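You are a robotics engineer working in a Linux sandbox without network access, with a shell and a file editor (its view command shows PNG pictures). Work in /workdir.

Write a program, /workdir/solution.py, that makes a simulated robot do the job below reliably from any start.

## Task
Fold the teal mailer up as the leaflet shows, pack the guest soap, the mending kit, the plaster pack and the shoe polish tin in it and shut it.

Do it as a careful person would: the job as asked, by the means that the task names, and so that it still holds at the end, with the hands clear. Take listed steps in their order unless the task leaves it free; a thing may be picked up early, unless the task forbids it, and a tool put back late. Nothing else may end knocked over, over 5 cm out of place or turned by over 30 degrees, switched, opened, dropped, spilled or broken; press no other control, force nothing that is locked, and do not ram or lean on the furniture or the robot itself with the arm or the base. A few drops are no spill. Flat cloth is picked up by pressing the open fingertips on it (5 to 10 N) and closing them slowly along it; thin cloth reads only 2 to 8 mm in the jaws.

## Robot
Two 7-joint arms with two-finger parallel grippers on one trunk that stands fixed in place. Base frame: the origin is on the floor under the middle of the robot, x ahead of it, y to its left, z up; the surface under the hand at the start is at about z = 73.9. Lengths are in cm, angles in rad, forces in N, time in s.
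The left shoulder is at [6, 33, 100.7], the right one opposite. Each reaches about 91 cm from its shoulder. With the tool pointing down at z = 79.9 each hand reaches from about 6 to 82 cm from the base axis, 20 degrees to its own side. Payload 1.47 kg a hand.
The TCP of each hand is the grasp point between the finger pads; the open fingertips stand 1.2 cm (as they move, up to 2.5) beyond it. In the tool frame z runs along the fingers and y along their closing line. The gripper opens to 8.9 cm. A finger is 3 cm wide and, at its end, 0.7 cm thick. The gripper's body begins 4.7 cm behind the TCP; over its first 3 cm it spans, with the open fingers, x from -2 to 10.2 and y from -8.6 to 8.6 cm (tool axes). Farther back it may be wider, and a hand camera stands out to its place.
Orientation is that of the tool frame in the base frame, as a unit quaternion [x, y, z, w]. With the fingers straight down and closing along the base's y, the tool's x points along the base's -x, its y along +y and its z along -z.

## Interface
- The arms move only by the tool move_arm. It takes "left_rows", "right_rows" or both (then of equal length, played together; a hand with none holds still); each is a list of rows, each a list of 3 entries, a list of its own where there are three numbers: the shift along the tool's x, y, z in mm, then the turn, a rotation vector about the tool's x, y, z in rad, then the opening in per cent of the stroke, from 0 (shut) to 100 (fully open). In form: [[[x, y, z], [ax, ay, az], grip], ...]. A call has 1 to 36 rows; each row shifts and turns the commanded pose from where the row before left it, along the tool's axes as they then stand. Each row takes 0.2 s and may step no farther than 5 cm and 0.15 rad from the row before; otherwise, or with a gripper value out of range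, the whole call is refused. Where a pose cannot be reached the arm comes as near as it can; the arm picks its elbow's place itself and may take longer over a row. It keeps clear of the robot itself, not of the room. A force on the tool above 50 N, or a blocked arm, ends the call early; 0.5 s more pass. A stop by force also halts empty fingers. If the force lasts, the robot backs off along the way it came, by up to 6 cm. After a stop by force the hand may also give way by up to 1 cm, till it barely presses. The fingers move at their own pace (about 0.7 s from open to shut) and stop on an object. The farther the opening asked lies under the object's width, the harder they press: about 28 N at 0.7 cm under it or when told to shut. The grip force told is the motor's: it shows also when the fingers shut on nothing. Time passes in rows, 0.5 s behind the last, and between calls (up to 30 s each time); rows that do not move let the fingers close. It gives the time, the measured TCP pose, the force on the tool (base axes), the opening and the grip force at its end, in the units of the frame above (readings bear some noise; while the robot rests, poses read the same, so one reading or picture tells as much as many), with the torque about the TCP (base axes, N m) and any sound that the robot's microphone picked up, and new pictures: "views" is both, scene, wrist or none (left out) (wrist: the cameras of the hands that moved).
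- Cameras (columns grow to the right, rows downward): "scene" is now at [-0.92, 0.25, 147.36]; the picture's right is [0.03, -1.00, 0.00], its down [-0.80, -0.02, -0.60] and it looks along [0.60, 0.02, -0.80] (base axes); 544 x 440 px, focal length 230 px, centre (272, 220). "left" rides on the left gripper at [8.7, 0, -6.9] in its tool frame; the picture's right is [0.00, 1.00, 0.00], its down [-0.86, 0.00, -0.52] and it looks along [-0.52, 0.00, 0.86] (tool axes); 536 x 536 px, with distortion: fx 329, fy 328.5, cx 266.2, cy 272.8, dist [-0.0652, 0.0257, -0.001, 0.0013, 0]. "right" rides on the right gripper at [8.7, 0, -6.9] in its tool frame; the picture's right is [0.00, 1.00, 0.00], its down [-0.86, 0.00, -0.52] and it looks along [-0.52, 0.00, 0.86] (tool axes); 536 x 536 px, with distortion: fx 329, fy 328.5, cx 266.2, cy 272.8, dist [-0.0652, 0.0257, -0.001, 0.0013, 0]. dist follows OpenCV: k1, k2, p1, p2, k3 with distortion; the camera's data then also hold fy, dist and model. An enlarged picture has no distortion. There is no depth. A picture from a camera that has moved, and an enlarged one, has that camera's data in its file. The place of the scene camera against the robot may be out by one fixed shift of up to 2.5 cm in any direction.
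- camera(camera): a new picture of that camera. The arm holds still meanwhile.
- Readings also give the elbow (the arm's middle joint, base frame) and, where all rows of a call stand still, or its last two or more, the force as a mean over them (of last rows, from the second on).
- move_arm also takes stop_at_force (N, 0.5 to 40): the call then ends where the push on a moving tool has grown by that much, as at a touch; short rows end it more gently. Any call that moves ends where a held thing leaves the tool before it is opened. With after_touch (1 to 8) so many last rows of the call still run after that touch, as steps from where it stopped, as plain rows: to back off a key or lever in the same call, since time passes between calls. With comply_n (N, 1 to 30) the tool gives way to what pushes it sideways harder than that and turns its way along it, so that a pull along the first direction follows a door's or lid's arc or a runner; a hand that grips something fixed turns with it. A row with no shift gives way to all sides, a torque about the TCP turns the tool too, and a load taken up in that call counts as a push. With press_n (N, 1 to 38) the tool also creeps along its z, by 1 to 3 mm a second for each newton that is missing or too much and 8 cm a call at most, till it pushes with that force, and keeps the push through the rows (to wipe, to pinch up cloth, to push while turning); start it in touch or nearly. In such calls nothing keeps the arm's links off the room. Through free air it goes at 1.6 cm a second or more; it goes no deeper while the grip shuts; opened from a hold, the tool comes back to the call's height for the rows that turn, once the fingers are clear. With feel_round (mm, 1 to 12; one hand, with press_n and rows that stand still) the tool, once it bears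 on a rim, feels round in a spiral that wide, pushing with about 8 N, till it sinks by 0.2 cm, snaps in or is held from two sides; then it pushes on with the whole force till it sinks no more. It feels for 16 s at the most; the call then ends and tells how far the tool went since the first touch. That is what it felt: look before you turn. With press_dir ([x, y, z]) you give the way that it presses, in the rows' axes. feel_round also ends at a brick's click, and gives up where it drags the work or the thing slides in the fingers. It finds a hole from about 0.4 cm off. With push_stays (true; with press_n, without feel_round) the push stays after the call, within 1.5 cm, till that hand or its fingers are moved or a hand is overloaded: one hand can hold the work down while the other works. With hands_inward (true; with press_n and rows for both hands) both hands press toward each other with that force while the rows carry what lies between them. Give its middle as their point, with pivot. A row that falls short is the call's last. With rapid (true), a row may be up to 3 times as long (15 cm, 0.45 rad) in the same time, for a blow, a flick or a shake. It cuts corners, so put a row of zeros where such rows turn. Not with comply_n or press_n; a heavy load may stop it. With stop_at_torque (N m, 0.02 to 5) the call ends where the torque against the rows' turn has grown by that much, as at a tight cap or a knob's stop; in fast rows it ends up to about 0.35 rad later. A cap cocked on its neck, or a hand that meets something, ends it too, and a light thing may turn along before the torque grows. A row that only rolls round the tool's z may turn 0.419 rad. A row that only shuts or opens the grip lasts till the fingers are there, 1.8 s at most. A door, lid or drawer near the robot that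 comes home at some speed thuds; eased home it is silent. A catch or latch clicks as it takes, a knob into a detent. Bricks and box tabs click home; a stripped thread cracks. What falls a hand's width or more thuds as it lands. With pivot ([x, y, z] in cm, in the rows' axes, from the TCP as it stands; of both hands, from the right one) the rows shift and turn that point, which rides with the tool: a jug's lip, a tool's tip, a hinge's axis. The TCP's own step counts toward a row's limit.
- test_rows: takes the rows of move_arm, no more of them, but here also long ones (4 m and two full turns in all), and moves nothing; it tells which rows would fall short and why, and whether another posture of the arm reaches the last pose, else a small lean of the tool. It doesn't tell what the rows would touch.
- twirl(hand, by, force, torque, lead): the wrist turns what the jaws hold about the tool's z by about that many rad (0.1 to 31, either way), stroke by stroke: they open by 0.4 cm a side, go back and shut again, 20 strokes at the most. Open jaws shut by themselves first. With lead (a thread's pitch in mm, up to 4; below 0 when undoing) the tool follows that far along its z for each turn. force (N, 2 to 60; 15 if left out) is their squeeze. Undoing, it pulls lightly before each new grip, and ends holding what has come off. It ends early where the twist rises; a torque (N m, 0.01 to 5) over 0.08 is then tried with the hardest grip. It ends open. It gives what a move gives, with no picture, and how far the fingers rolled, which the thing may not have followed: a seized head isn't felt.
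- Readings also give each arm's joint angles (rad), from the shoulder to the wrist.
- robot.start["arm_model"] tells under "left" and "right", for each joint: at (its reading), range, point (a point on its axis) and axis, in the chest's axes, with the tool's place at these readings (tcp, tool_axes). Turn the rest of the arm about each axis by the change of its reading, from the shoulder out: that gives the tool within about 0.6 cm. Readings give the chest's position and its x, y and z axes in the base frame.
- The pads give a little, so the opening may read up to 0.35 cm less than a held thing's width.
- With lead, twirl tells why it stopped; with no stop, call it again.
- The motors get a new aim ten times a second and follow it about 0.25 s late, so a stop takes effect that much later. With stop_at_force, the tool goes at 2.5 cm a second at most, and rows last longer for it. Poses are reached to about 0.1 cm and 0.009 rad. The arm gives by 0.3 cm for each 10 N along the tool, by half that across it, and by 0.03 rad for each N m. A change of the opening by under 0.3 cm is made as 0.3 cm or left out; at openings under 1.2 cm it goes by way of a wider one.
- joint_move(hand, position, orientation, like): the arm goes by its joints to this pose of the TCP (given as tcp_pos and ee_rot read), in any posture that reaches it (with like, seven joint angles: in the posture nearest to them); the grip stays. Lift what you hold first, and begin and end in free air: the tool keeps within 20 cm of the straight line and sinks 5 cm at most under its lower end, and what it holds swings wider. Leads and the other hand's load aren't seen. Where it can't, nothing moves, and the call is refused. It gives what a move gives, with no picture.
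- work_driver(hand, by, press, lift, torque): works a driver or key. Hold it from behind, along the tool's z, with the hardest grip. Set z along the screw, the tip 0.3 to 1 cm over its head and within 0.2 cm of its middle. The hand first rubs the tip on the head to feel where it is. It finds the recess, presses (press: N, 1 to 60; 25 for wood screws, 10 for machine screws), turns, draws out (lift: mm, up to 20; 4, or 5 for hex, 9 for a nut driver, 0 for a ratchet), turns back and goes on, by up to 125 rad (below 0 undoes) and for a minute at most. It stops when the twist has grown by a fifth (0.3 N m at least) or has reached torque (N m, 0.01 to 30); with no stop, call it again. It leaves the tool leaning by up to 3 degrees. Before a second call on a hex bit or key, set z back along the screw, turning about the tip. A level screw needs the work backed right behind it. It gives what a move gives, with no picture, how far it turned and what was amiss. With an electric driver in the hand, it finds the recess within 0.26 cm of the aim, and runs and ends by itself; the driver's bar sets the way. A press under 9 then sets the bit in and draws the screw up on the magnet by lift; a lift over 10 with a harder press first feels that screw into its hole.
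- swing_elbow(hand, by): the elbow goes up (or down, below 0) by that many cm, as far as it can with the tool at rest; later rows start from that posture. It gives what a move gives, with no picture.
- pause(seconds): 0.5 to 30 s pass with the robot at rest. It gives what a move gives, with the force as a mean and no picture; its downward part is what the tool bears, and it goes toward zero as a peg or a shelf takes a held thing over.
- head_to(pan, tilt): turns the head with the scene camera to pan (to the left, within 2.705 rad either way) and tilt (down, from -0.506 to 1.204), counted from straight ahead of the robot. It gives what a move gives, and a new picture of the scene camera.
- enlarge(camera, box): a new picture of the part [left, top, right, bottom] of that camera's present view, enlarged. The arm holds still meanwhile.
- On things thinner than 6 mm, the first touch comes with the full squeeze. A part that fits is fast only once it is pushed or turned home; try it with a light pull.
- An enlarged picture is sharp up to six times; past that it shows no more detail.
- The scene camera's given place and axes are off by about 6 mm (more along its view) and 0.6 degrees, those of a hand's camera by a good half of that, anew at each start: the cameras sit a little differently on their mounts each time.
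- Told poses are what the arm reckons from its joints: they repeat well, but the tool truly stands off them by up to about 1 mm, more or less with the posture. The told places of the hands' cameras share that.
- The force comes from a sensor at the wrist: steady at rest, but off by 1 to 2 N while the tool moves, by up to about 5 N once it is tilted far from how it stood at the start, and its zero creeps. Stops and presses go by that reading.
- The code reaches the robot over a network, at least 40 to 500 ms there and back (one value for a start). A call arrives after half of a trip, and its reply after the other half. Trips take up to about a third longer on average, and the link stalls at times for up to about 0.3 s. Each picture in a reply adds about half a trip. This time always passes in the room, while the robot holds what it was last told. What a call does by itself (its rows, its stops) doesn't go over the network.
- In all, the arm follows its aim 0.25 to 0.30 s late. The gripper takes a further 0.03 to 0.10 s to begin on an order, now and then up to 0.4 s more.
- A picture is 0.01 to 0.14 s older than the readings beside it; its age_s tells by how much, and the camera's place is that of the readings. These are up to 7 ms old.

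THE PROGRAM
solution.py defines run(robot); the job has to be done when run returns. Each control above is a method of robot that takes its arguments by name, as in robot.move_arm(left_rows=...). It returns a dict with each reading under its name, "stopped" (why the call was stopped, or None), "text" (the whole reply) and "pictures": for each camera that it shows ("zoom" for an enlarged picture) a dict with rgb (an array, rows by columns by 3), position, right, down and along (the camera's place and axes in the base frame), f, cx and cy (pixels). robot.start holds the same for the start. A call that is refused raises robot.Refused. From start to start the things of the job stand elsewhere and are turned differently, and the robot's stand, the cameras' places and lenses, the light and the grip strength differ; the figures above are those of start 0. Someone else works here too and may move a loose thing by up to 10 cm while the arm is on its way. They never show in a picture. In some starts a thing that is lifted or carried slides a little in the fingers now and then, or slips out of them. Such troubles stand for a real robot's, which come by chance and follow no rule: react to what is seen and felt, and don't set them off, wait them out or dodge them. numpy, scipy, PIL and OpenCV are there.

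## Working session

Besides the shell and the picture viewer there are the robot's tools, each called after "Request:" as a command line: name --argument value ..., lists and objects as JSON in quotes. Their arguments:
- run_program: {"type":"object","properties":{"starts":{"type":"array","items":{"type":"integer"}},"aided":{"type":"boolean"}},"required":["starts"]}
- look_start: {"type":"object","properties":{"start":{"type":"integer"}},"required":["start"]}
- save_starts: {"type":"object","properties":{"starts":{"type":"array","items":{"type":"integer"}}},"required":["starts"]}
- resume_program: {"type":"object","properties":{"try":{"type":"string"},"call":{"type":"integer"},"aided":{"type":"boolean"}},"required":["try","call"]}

Start 0 reads:
time_s: 0.0
left_tcp_pos: [46.57, 26.07, 98.82]
left_ee_rot: [0.0, 1.0, -0.002, 0.001]
left_force: [0.0, 0.0, 0.0]
left_wrist_torque: [0.0, 0.0, 0.0]
left_gripper_width: 8.88
left_grip_force: 0.0
left_joint angles: [1.59, -0.689, -1.15, 2.159, -0.635, 1.353, -2.442]
left_elbow: [11.09, 49.91, 124.7]
right_tcp_pos: [37.37, -11.69, 107.81]
right_ee_rot: [0.0, 1.0, 0.0, 0.0]
right_force: [0.0, 0.0, 0.0]
right_wrist_torque: [0.0, 0.0, 0.0]
right_gripper_width: 8.88
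right_grip_force: 0.1
right_joint angles: [0.93, -0.351, -0.274, 2.059, -0.094, 1.422, -2.456]
right_elbow: [3.99, -38.09, 130.0]
chest position: [-0.01, 0.01, 100.68]
chest axes: [[1.0, -0.0001, 0.0], [0.0001, 1.0, 0.0], [0.0, 0.0, 1.0]]
head pan, tilt: [0.026, 0.925]
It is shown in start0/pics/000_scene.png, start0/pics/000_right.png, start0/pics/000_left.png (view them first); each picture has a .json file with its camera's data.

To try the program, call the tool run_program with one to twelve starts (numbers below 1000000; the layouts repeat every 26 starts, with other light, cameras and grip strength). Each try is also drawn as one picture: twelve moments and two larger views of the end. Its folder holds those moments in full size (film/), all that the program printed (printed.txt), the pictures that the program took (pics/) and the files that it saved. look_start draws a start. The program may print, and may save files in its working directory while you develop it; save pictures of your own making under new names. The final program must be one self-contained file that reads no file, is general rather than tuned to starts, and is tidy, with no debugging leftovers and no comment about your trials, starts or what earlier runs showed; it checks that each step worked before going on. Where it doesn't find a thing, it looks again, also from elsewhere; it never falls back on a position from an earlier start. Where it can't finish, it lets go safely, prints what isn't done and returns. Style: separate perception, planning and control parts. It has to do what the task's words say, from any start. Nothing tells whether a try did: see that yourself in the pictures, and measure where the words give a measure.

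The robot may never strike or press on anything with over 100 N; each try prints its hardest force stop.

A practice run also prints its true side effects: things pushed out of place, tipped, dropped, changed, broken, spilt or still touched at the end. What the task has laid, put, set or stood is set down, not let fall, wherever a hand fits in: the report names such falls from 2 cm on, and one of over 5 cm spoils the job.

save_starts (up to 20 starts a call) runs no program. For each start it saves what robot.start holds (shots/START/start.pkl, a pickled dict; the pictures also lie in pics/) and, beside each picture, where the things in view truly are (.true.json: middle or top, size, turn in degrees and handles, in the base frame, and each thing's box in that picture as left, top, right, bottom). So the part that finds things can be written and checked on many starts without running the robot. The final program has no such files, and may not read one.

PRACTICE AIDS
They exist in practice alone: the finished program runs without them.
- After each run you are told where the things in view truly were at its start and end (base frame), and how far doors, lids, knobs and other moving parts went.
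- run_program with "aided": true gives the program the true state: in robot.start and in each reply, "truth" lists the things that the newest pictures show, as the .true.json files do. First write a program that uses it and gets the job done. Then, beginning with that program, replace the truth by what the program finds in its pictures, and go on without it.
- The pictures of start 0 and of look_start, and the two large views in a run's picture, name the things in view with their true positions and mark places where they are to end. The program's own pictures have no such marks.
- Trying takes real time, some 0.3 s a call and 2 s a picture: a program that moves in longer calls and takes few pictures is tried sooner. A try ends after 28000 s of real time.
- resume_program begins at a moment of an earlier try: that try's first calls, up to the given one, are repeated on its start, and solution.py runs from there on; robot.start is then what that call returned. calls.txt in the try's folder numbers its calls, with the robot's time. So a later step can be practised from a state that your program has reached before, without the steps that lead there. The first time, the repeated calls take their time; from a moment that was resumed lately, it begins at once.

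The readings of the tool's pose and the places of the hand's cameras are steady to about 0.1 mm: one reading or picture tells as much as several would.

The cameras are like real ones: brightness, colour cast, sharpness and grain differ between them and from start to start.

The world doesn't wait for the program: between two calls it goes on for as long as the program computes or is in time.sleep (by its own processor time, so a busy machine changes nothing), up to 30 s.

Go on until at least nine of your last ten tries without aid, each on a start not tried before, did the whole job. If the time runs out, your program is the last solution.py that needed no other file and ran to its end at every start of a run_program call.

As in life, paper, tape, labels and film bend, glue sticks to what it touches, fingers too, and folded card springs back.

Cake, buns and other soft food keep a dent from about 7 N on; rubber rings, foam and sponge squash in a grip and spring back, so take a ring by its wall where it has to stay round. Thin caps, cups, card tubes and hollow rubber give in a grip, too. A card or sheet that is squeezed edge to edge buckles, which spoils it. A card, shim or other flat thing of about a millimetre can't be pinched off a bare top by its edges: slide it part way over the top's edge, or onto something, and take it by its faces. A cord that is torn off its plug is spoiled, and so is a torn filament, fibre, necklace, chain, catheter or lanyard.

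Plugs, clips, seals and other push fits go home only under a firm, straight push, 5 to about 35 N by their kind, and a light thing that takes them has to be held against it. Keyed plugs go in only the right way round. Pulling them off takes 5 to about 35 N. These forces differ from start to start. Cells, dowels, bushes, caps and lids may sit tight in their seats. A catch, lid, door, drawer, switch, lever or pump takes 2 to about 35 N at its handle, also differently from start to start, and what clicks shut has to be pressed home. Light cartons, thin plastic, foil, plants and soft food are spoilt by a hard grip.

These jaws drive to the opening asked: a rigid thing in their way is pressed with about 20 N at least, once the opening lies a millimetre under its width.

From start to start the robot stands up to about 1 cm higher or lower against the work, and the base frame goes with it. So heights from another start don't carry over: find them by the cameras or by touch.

```bash
cd /workdir; ls -laR . | head -50; cat start0/pics/*.json; nproc; free -g; python3 -c "import cv2, scipy, numpy; print(cv2.__version__, scipy.__version__, numpy.__version__)"; pip list 2>/dev/null
```

```text
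.:
total 16
drwxr-xr-x  4 agent agent 4096 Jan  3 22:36 .
drwxr-xr-x 22 root  root  4096 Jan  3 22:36 ..
drwxr-xr-x  2 agent agent 4096 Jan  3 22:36 pics
drwxr-xr-x  3 agent agent 4096 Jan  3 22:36 start0

./pics:
total 8
drwxr-xr-x 2 agent agent 4096 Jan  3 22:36 .
drwxr-xr-x 4 agent agent 4096 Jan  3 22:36 ..

./start0:
total 12
drwxr-xr-x 3 agent agent 4096 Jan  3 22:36 .
drwxr-xr-x 4 agent agent 4096 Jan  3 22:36 ..
drwxr-xr-x 2 agent agent 4096 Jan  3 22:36 pics

./start0/pics:
total 1128
drwxr-xr-x 2 agent agent   4096 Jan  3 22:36 .
drwxr-xr-x 3 agent agent   4096 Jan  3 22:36 ..
-rw-r--r-- 1 agent agent    270 Jan  1  1970 000_left.json
-rw-r--r-- 1 agent agent 357141 Jan  1  1970 000_left.png
-rw-r--r-- 1 agent agent    272 Jan  1  1970 000_right.json
-rw-r--r-- 1 agent agent 451449 Jan  1  1970 000_right.png
-rw-r--r-- 1 agent agent    194 Jan  1  1970 000_scene.json
-rw-r--r-- 1 agent agent 315748 Jan  1  1970 000_scene.png
{"position": [38.03, 25.97, 105.8], "right": [-0.0005, 1.0, -0.0034], "down": [0.8548, 0.0022, 0.519], "along": [0.519, -0.0026, -0.8548], "f": 329.0, "cx": 266.2, "cy": 272.8, "fy": 328.5, "dist": [-0.0652, 0.0257, -0.001, 0.0013, 0], "model": "radial", "age_s": 0.049}{"position": [28.65, -11.7, 114.82], "right": [-0.0004, 1.0, -0.0012], "down": [0.8558, 0.0009, 0.5173], "along": [0.5173, -0.0008, -0.8558], "f": 329.0, "cx": 266.2, "cy": 272.8, "fy": 328.5, "dist": [-0.0652, 0.0257, -0.001, 0.0013, 0], "model": "radial", "age_s": 0.03}{"position": [-0.92, 0.25, 147.36], "right": [0.0266, -0.9996, 0.0], "down": [-0.7979, -0.0212, -0.6024], "along": [0.6022, 0.016, -0.7982], "f": 230.2, "cx": 272.0, "cy": 220.0, "age_s": 0.039}2
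               total        used        free      shared  buff/cache   available
Mem:               3           0           3           0           0           3
Swap:              0           0           0
4.12.0 1.16.1 2.3.5
```

View /workdir/start0/pics/000_scene.png

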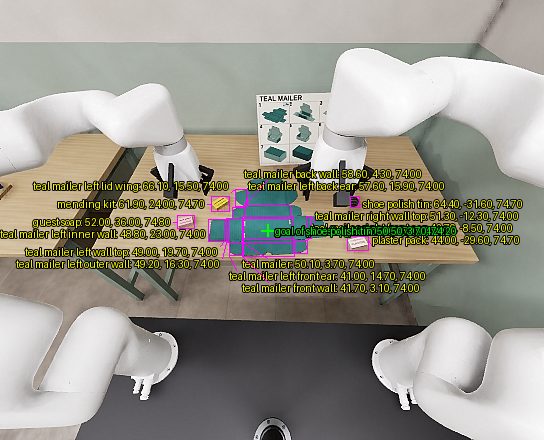

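View /workdir/start0/pics/000_left.png

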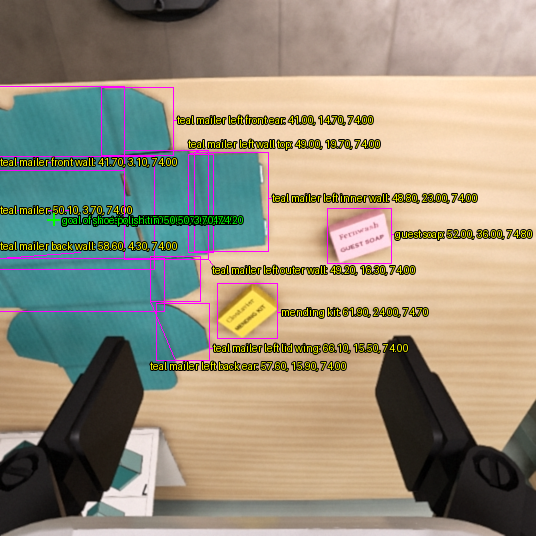

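View /workdir/start0/pics/000_right.png

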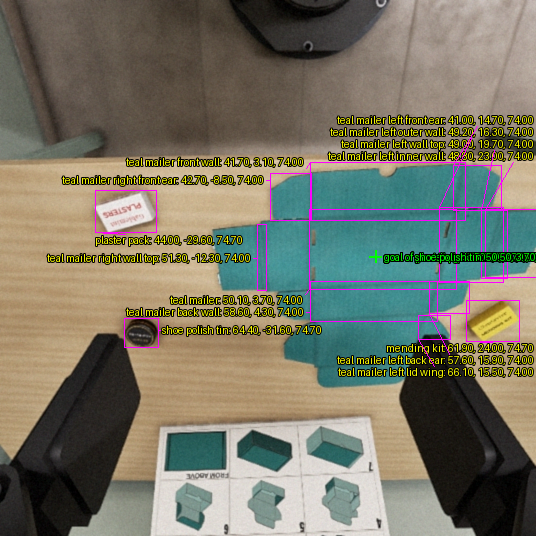

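Request:
save_starts --starts '[0,1,2,3,4,5,6,7,8,9,10,11,12,13,14,15,16,17,18,19]'

```text
shots/0: start.pkl, pics/000_scene.true.json, pics/000_right.true.json, pics/000_left.true.json
shots/1: start.pkl, pics/000_scene.true.json, pics/000_right.true.json, pics/000_left.true.json
shots/2: start.pkl, pics/000_scene.true.json, pics/000_right.true.json, pics/000_left.true.json
shots/3: start.pkl, pics/000_scene.true.json, pics/000_right.true.json, pics/000_left.true.json
shots/4: start.pkl, pics/000_scene.true.json, pics/000_right.true.json, pics/000_left.true.json
shots/5: start.pkl, pics/000_scene.true.json, pics/000_right.true.json, pics/000_left.true.json
shots/6: start.pkl, pics/000_scene.true.json, pics/000_right.true.json, pics/000_left.true.json
shots/7: start.pkl, pics/000_scene.true.json, pics/000_right.true.json, pics/000_left.true.json
shots/8: start.pkl, pics/000_scene.true.json, pics/000_right.true.json, pics/000_left.true.json
shots/9: start.pkl, pics/000_scene.true.json, pics/000_right.true.json, pics/000_left.true.json
shots/10: start.pkl, pics/000_scene.true.json, pics/000_right.true.json, pics/000_left.true.json
shots/11: start.pkl, pics/000_scene.true.json, pics/000_right.true.json, pics/000_left.true.json
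shots/12: start.pkl, pics/000_scene.true.json, pics/000_right.true.json, pics/000_left.true.json
shots/13: start.pkl, pics/000_scene.true.json, pics/000_right.true.json, pics/000_left.true.json
shots/14: start.pkl, pics/000_scene.true.json, pics/000_right.true.json, pics/000_left.true.json
shots/15: start.pkl, pics/000_scene.true.json, pics/000_right.true.json, pics/000_left.true.json
shots/16: start.pkl, pics/000_scene.true.json, pics/000_right.true.json, pics/000_left.true.json
shots/17: start.pkl, pics/000_scene.true.json, pics/000_right.true.json, pics/000_left.true.json
shots/18: start.pkl, pics/000_scene.true.json, pics/000_right.true.json, pics/000_left.true.json
shots/19: start.pkl, pics/000_scene.true.json, pics/000_right.true.json, pics/000_left.true.json
```

Request:
save_starts --starts '[20,21,22,23,24,25]'

```text
shots/20: start.pkl, pics/000_scene.true.json, pics/000_right.true.json, pics/000_left.true.json
shots/21: start.pkl, pics/000_scene.true.json, pics/000_right.true.json, pics/000_left.true.json
shots/22: start.pkl, pics/000_scene.true.json, pics/000_right.true.json, pics/000_left.true.json
shots/23: start.pkl, pics/000_scene.true.json, pics/000_right.true.json, pics/000_left.true.json
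shots/24: start.pkl, pics/000_scene.true.json, pics/000_right.true.json, pics/000_left.true.json
shots/25: start.pkl, pics/000_scene.true.json, pics/000_right.true.json, pics/000_left.true.json
```

```bash
cd /workdir; ls -R shots/0; for c in scene right left; do cat shots/0/pics/000_$c.true.json; echo; done | cut -c1-6000; python3 -c "
import pickle
d=pickle.load(open('shots/0/start.pkl','rb'))
for k,v in d.items():
    if k=='pictures':
        for c,p in v.items(): print(c,{a:(b.shape if a=='rgb' else b) for a,b in p.items()})
    else: print(k,repr(v))
"
```

```text
shots/0:
pics
start.pkl

shots/0/pics:
000_left.json
000_left.png
000_left.true.json
000_right.json
000_right.png
000_right.true.json
000_scene.json
000_scene.png
000_scene.true.json
{"time_s": 0.0, "things": [{"name": "teal mailer", "centre": [50.1, 3.7, 74.0], "size": [19.1, 10.8, 0.3], "yaw": -86.0, "tilt": 0, "foot_top_z": [73.9, 74.2], "box": [242, 216, 293, 242]}, {"name": "guest soap", "centre": [52.0, 36.0, 74.8], "size": [5.6, 3.8, 1.8], "yaw": 112.0, "tilt": 0, "foot_top_z": [73.9, 75.7], "box": [177, 215, 194, 228]}, {"name": "teal mailer inside", "top": [50.5, 3.7, 74.2], "size": [14.7, 8.1], "yaw": -86.0}, {"name": "mending kit", "centre": [61.9, 24.0, 74.7], "size": [6.2, 4.0, 1.7], "yaw": 136.0, "tilt": 0, "foot_top_z": [73.9, 75.6], "box": [211, 196, 229, 211]}, {"name": "plaster pack", "centre": [44.0, -29.6, 74.7], "size": [6.4, 3.6, 1.7], "yaw": -74.0, "tilt": 0, "foot_top_z": [73.9, 75.6], "box": [347, 236, 368, 250]}, {"name": "shoe polish tin", "centre": [64.4, -31.6, 74.7], "size": [4.8, 4.8, 1.7], "yaw": -98.0, "tilt": 0, "foot_top_z": [73.9, 75.6], "box": [350, 196, 359, 207]}, {"name": "teal mailer left inner wall", "centre": [48.8, 23.0, 74.0], "handles": [[48.6, 25.2, 74.0]],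 "moves": "turns", "axis": [1.0, 0.07, 0.0], "pivot": [49.0, 20.0, 74.0], "now": 0.0, "shut_open": [90.0, 0.0], "box": [208, 219, 226, 241]}, {"name": "teal mailer left wall top", "centre": [49.0, 19.7, 74.0], "moves": "turns", "axis": [1.0, 0.07, 0.0], "pivot": [49.0, 19.3, 74.0], "now": 0.0, "shut_open": [90.0, 0.0], "box": [224, 219, 228, 241]}, {"name": "teal mailer left outer wall", "centre": [49.2, 16.3, 74.0], "moves": "turns", "axis": [1.0, 0.07, 0.0], "pivot": [49.5, 13.2, 74.0], "now": -0.0, "shut_open": [90.0, 0.0], "box": [226, 218, 243, 242]}, {"name": "teal mailer left front ear", "centre": [41.0, 14.7, 74.0], "handles": [[41.3, 16.5, 74.0]], "moves": "turns", "axis": [1.0, 0.07, 0.0], "pivot": [41.0, 12.3, 74.0], "now": -0.0, "shut_open": [90.0, 0.0], "box": [229, 242, 243, 255]}, {"name": "teal mailer left back ear", "centre": [57.6, 15.9, 74.0], "handles": [[57.1, 17.6, 74.0]], "moves": "turns", "axis": [1.0, 0.07, 0.0], "pivot": [58.0, 13.5, 74.0], "now": 0.0, "shut_open": [90.0, 0.0], "box": [232, 207, 244, 218]}, {"name": "teal mailer left lid wing", "centre": [66.1, 15.5, 74.0], "handles": [[67.0, 17.8, 74.0]], "moves": "turns", "axis": [1.0, 0.07, 0.0], "pivot": [66.1, 13.3, 74.0], "now": 0.0, "shut_open": [90.0, 0.0], "box": [235, 189, 247, 206]}, {"name": "teal mailer front wall", "centre": [41.7, 3.1, 74.0], "moves": "turns", "axis": [-0.07, 1.0, 0.0], "pivot": [44.7, 3.3, 74.0], "now": 0.0, "shut_open": [90.0, 0.0], "box": [242, 239, 294, 256]}, {"name": "teal mailer right front ear", "centre": [42.7, -8.5, 74.0], "handles": [[43.2, -10.3, 74.0]], "moves": "turns", "axis": [-1.0, -0.07, 0.0], "pivot": [42.3, -6.1, 74.0], "now": -0.0, "shut_open": [90.0, 0.0], "box": [293, 240, 307, 253]}, {"name": "teal mailer back wall", "centre": [58.6, 4.3, 74.0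], "moves": "turns", "axis": [0.07, -1.0, 0.0], "pivot": [55.5, 4.1, 74.0], "now": -0.0, "shut_open": [90.0, 0.0], "box": [244, 205, 290, 218]}, {"name": "teal mailer right wall top", "centre": [51.3, -12.3, 74.0], "moves": "turns", "axis": [-1.0, -0.07, 0.0], "pivot": [51.2, -12.0, 74.0], "now": 0.0, "shut_open": [90.0, 0.0], "box": [306, 216, 311, 238]}]}
{"time_s": 0.0, "things": [{"name": "teal mailer", "centre": [50.1, 3.7, 74.0], "size": [19.1, 10.8, 0.3], "yaw": -86.0, "tilt": 0, "foot_top_z": [73.9, 74.2], "box": [309, 209, 456, 289]}, {"name": "guest soap", "centre": [52.0, 36.0, 74.8], "size": [5.6, 3.8, 1.8], "yaw": 112.0, "tilt": 0, "foot_top_z": [73.9, 75.7]}, {"name": "teal mailer inside", "top": [50.5, 3.7, 74.2], "size": [14.7, 8.1], "yaw": -86.0}, {"name": "mending kit", "centre": [61.9, 24.0, 74.7], "size": [6.2, 4.0, 1.7], "yaw": 136.0, "tilt": 0, "foot_top_z": [73.9, 75.6], "box": [466, 300, 519, 341]}, {"name": "plaster pack", "centre": [44.0, -29.6, 74.7], "size": [6.4, 3.6, 1.7], "yaw": -74.0, "tilt": 0, "foot_top_z": [73.9, 75.6], "box": [95, 190, 156, 232]}, {"name": "shoe polish tin", "centre": [64.4, -31.6, 74.7], "size": [4.8, 4.8, 1.7], "yaw": -98.0, "tilt": 0, "foot_top_z": [73.9, 75.6], "box": [124, 318, 158, 347]}, {"name": "teal mailer left inner wall", "centre": [48.8, 23.0, 74.0], "handles": [[48.6, 25.2, 74.0]], "moves": "turns", "axis": [1.0, 0.07, 0.0], "pivot": [49.0, 20.0, 74.0], "now": 0.0, "shut_open": [90.0, 0.0], "box": [485, 209, 542, 277]}, {"name": "teal mailer left wall top", "centre": [49.0, 19.7, 74.0], "moves": "turns", "axis": [1.0, 0.07, 0.0], "pivot": [49.0, 19.3, 74.0], "now": 0.0, "shut_open": [90.0, 0.0], "box": [481, 210, 507, 278]}, {"name": "teal mailer left outer wall", "centre": [49.2, 16.3, 74.0], "moves": "turns",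 "axis": [1.0, 0.07, 0.0], "pivot": [49.5, 13.2, 74.0], "now": -0.0, "shut_open": [90.0, 0.0], "box": [439, 207, 503, 282]}, {"name": "teal mailer left front ear", "centre": [41.0, 14.7, 74.0], "handles": [[41.3, 16.5, 74.0]], "moves": "turns", "axis": [1.0, 0.07, 0.0], "pivot": [41.0, 12.3, 74.0], "now": -0.0, "shut_open": [90.0, 0.0], "box": [453, 165, 501, 210]}, {"name": "teal mailer left back ear", "centre": [57.6, 15.9, 74.0], "handles": [[57.1, 17.6, 74.0]], "moves": "turns", "axis": [1.0, 0.07, 0.0], "pivot": [58.0, 13.5, 74.0], "now": 0.0, "shut_open": [90.0, 0.0], "box": [429, 281, 469, 313]}, {"name": "teal mailer left lid wing", "centre": [66.1, 15.5, 74.0], "handles": [[67.0, 17.8, 74.0]], "moves": "turns", "axis": [1.0, 0.07, 0.0], "pivot": [66.1, 13.3, 74.0], "now": 0.0, "shut_open": [90.0, 0.0], "box": [418, 315, 450, 339]}, {"name": "teal mailer front wall", "centre": [41.7, 3.1, 74.0], "moves": "turns", "axis": [-0.07, 1.0, 0.0], "pivot": [44.7, 3.3, 74.0], "now": 0.0, "shut_open": [90.0, 0.0], "box": [310, 162, 465, 220]}, {"name": "teal mailer right front ear", "centre": [42.7, -8.5, 74.0], "handles": [[43.2, -10.3, 74.0]], "moves": "turns", "axis": [-1.0, -0.07, 0.0], "pivot": [42.3, -6.1, 74.0], "now": -0.0, "shut_open": [90.0, 0.0], "box": [270, 173, 311, 220]}, {"name": "teal mailer back wall", "centre": [58.6, 4.3, 74.0], "moves": "turns", "axis": [0.07, -1.0, 0.0], "pivot": [55.5, 4.1, 74.0], "now": -0.0, "shut_open": [90.0, 0.0], "box": [310, 281, 437, 321]}, {"name": "teal mailer right wall top", "centre": [51.3, -12.3, 74.0], "moves": "turns", "axis": [-1.0, -0.07, 0.0], "pivot": [51.2, -12.0, 74.0], "now": 0.0, "shut_open": [90.0, 0.0], "box": [257, 224, 266, 290]}]}
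{"time_s": 0.0, "things": [{"name": "teal mailer", "centre": [50.1, 3.7, 74.0], "size": [19.1, 10.8, 0.3], "yaw": -86.0, "tilt": 0, "foot_top_z": [73.9, 74.2], "box": [-8, 156, 154, 269]}, {"name": "guest soap", "centre": [52.0, 36.0, 74.8], "size": [5.6, 3.8, 1.8], "yaw": 112.0, "tilt": 0, "foot_top_z": [73.9, 75.7], "box": [327, 208, 391, 263]}, {"name": "teal mailer inside", "top": [50.5, 3.7, 74.2], "size": [14.7, 8.1], "yaw": -86.0}, {"name": "mending kit", "centre": [61.9, 24.0, 74.7], "size": [6.2, 4.0, 1.7], "yaw": 136.0, "tilt": 0, "foot_top_z": [73.9, 75.6], "box": [217, 283, 277, 338]}, {"name": "plaster pack", "centre": [44.0, -29.6, 74.7], "size": [6.4, 3.6, 1.7], "yaw": -74.0, "tilt": 0, "foot_top_z": [73.9, 75.6]}, {"name": "shoe polish tin", "centre": [64.4, -31.6, 74.7], "size": [4.8, 4.8, 1.7], "yaw": -98.0, "tilt": 0, "foot_top_z": [73.9, 75.6]}, {"name": "teal mailer left inner wall", "centre": [48.8, 23.0, 74.0], "handles": [[48.6, 25.2, 74.0]], "moves": "turns", "axis": [1.0, 0.07, 0.0], "pivot": [49.0, 20.0, 74.0], "now": 0.0, "shut_open": [90.0, 0.0], "box": [194, 152, 268, 251]}, {"name": "teal mailer left wall top", "centre": [49.0, 19.7, 74.0], "moves": "turns", "axis": [1.0, 0.07, 0.0], "pivot": [49.0, 19.3, 74.0], "now": 0.0, "shut_open": [90.0, 0.0], "box": [188, 154, 213, 252]}, {"name": "teal mailer left outer wall", "centre": [49.2, 16.3, 74.0], "moves": "turns", "axis": [1.0, 0.07, 0.0], "pivot": [49.5, 13.2, 74.0], "now": -0.0, "shut_open": [90.0, 0.0], "box": [124, 150, 208, 259]}, {"name": "teal mailer left front ear", "centre": [41.0, 14.7, 74.0], "handles": [[41.3, 16.5, 74.0]], "moves": "turns", "axis": [1.0, 0.07, 0.0], "pivot": [41.0, 12.3, 74.0], "now": -0.0, "shut_open": [90.0, 0.0], "box": [101, 87, 173, 155]}, {"name": "teal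 mailer left back ear", "centre": [57.6, 15.9, 74.0], "handles": [[57.1, 17.6, 74.0]], "moves": "turns", "axis": [1.0, 0.07, 0.0], "pivot": [58.0, 13.5, 74.0], "now": 0.0, "shut_open": [90.0, 0.0], "box": [150, 256, 200, 301]}, {"name": "teal mailer left lid wing", "centre": [66.1, 15.5, 74.0], "handles": [[67.0, 17.8, 74.0]], "moves": "turns", "axis": [1.0, 0.07, 0.0], "pivot": [66.1, 13.3, 74.0], "now": 0.0, "shut_open": [90.0, 0.0], "box": [156, 303, 209, 360]}, {"name": "teal mailer front wall", "centre": [41.7, 3.1, 74.0], "moves": "turns", "axis": [-0.07, 1.0, 0.0], "pivot": [44.7, 3.3, 74.0], "now": 0.0, "shut_open": [90.0, 0.0], "box": [-7, 86, 124, 170]}, {"name": "teal mailer right front ear", "centre": [42.7, -8.5, 74.0], "handles": [[43.2, -10.3, 74.0]], "moves": "turns", "axis": [-1.0, -0.07, 0.0], "pivot": [42.3, -6.1, 74.0], "now": -0.0, "shut_open": [90.0, 0.0]}, {"name": "teal mailer back wall", "centre": [58.6, 4.3, 74.0], "moves": "turns", "axis": [0.07, -1.0, 0.0], "pivot": [55.5, 4.1, 74.0], "now": -0.0, "shut_open": [90.0, 0.0], "box": [-3, 258, 164, 311]}, {"name": "teal mailer right wall top", "centre": [51.3, -12.3, 74.0], "moves": "turns", "axis": [-1.0, -0.07, 0.0], "pivot": [51.2, -12.0, 74.0], "now": 0.0, "shut_open": [90.0, 0.0]}]}
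stopped None
text 'time_s: 0.0\nleft_tcp_pos: [46.57, 26.07, 98.82]\nleft_ee_rot: [0.0, 1.0, -0.002, 0.001]\nleft_force: [0.0, 0.0, 0.0]\nleft_wrist_torque: [0.0, 0.0, 0.0]\nleft_gripper_width: 8.88\nleft_grip_force: 0.0\nleft_joint angles: [1.59, -0.689, -1.15, 2.159, -0.635, 1.353, -2.442]\nleft_elbow: [11.09, 49.91, 124.7]\nright_tcp_pos: [37.37, -11.69, 107.81]\nright_ee_rot: [0.0, 1.0, 0.0, 0.0]\nright_force: [0.0, 0.0, 0.0]\nright_wrist_torque: [0.0, 0.0, 0.0]\nright_gripper_width: 8.88\nright_grip_force: 0.1\nright_joint angles: [0.93, -0.351, -0.274, 2.059, -0.094, 1.422, -2.456]\nright_elbow: [3.99, -38.09, 130.0]\nchest position: [-0.01, 0.01, 100.68]\nchest axes: [[1.0, -0.0001, 0.0], [0.0001, 1.0, 0.0], [0.0, 0.0, 1.0]]\nhead pan, tilt: [0.026, 0.925]'
time_s 0.0
left_tcp_pos [46.57, 26.07, 98.82]
left_ee_rot [0.0, 1.0, -0.002, 0.001]
left_force [0.0, 0.0, 0.0]
left_wrist_torque [0.0, 0.0, 0.0]
left_gripper_width 8.88
left_grip_force 0.0
left_joint angles [1.59, -0.689, -1.15, 2.159, -0.635, 1.353, -2.442]
left_elbow [11.09, 49.91, 124.7]
right_tcp_pos [37.37, -11.69, 107.81]
right_ee_rot [0.0, 1.0, 0.0, 0.0]
right_force [0.0, 0.0, 0.0]
right_wrist_torque [0.0, 0.0, 0.0]
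right_gripper_width 8.88
right_grip_force 0.1
right_joint angles [0.93, -0.351, -0.274, 2.059, -0.094, 1.422, -2.456]
right_elbow [3.99, -38.09, 130.0]
chest position [-0.01, 0.01, 100.68]
chest axes [[1.0, -0.0001, 0.0], [0.0001, 1.0, 0.0], [0.0, 0.0, 1.0]]
head pan, tilt [0.026, 0.925]
scene {'position': array([ -0.92,   0.25, 147.36]), 'right': array([ 0.0266, -0.9996,  0.    ]), 'down': array([-0.7979, -0.0212, -0.6024]), 'along': array([ 0.6022,  0.016 , -0.7982]), 'f': 230.2, 'cx': 272.0, 'cy': 220.0, 'age_s': 0.039, 'rgb': (440, 544, 3)}
right {'position': array([ 28.65, -11.7 , 114.82]), 'right': array([-4.0e-04,  1.0e+00, -1.2e-03]), 'down': array([0.8558, 0.0009, 0.5173]), 'along': array([ 5.173e-01, -8.000e-04, -8.558e-01]), 'f': 329.0, 'cx': 266.2, 'cy': 272.8, 'fy': 328.5, 'dist': array([-0.0652,  0.0257, -0.001 ,  0.0013,  0.    ]), 'model': 'radial', 'age_s': 0.03, 'rgb': (536, 536, 3)}
left {'position': array([ 38.03,  25.97, 105.8 ]), 'right': array([-5.0e-04,  1.0e+00, -3.4e-03]), 'down': array([0.8548, 0.0022, 0.519 ]), 'along': array([ 0.519 , -0.0026, -0.8548]), 'f': 329.0, 'cx': 266.2, 'cy': 272.8, 'fy': 328.5, 'dist': array([-0.0652,  0.0257, -0.001 ,  0.0013,  0.    ]), 'model': 'radial', 'age_s': 0.049, 'rgb': (536, 536, 3)}
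arm_model {'left': {'at': [1.5893, -0.68923, -1.15087, 2.15967, -0.6353, 1.35298, -2.44259], 'range': [[-3.05433, 3.05433], [-2.02458, 2.05949], [-3.05433, 3.05433], [-0.05236, 3.15905], [-3.05433, 3.05433], [-1.65806, 3.10669], [-3.05433, 3.05433]], 'point': [[6.0, 33.0, 0.0], [6.0, 33.0, 0.0], [6.35, 51.63, 22.61], [11.11, 49.89, 23.97], [40.7, 31.03, 22.77], [40.7, 31.03, 22.77], [46.54, 26.11, 13.09]], 'axis': [[0.0, 0.0, -1.0], [0.9998, -0.0185, 0.0], [-0.0118, -0.6359, -0.7717], [0.4207, 0.697, -0.5807], [-0.7478, 0.6288, 0.213], [0.6434, 0.7656, -0.0012], [-0.0017, 0.003, 1.0]], 'slides': [False, False, False, False, False, False, False], 'tcp': [46.56, 26.06, -1.89], 'tool_axes': [[-1.0, -0.0002, -0.0017], [-0.0002, 1.0, -0.003], [0.0017, -0.003, -1.0]]}, 'right': {'at': [0.93096, -0.35099, -0.27419, 2.05862, -0.0946, 1.42314, -2.45498], 'range': [[-3.05433, 3.05433], [-2.02458, 2.05949], [-3.05433, 3.05433], [-0.05236, 3.15905], [-3.05433, 3.05433], [-1.65806, 3.10669], [-3.05433, 3.05433]], 'point': [[6.0, -33.0, 0.0], [6.0, -33.0, 0.0], [-0.02, -41.08, 27.51], [3.96, -38.12, 29.25], [31.5, -16.49, 31.82], [31.5, -16.49, 31.82], [37.38, -11.68, 22.11]], 'axis': [[0.0, 0.0, 1.0], [-0.8022, 0.5971, 0.0], [-0.2053, -0.2758, 0.939], [-0.6203, 0.7788, 0.0931], [0.7649, 0.6269, -0.1478], [-0.6339, 0.7734, -0.0003], [-0.0003, -0.0006, -1.0]], 'slides': [False, False, False, False, False, False, False], 'tcp': [37.37, -11.69, 7.14], 'tool_axes': [[-1.0, 0.0, 0.0003], [0.0, 1.0, -0.0006], [-0.0003, -0.0006, -1.0]]}}
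```

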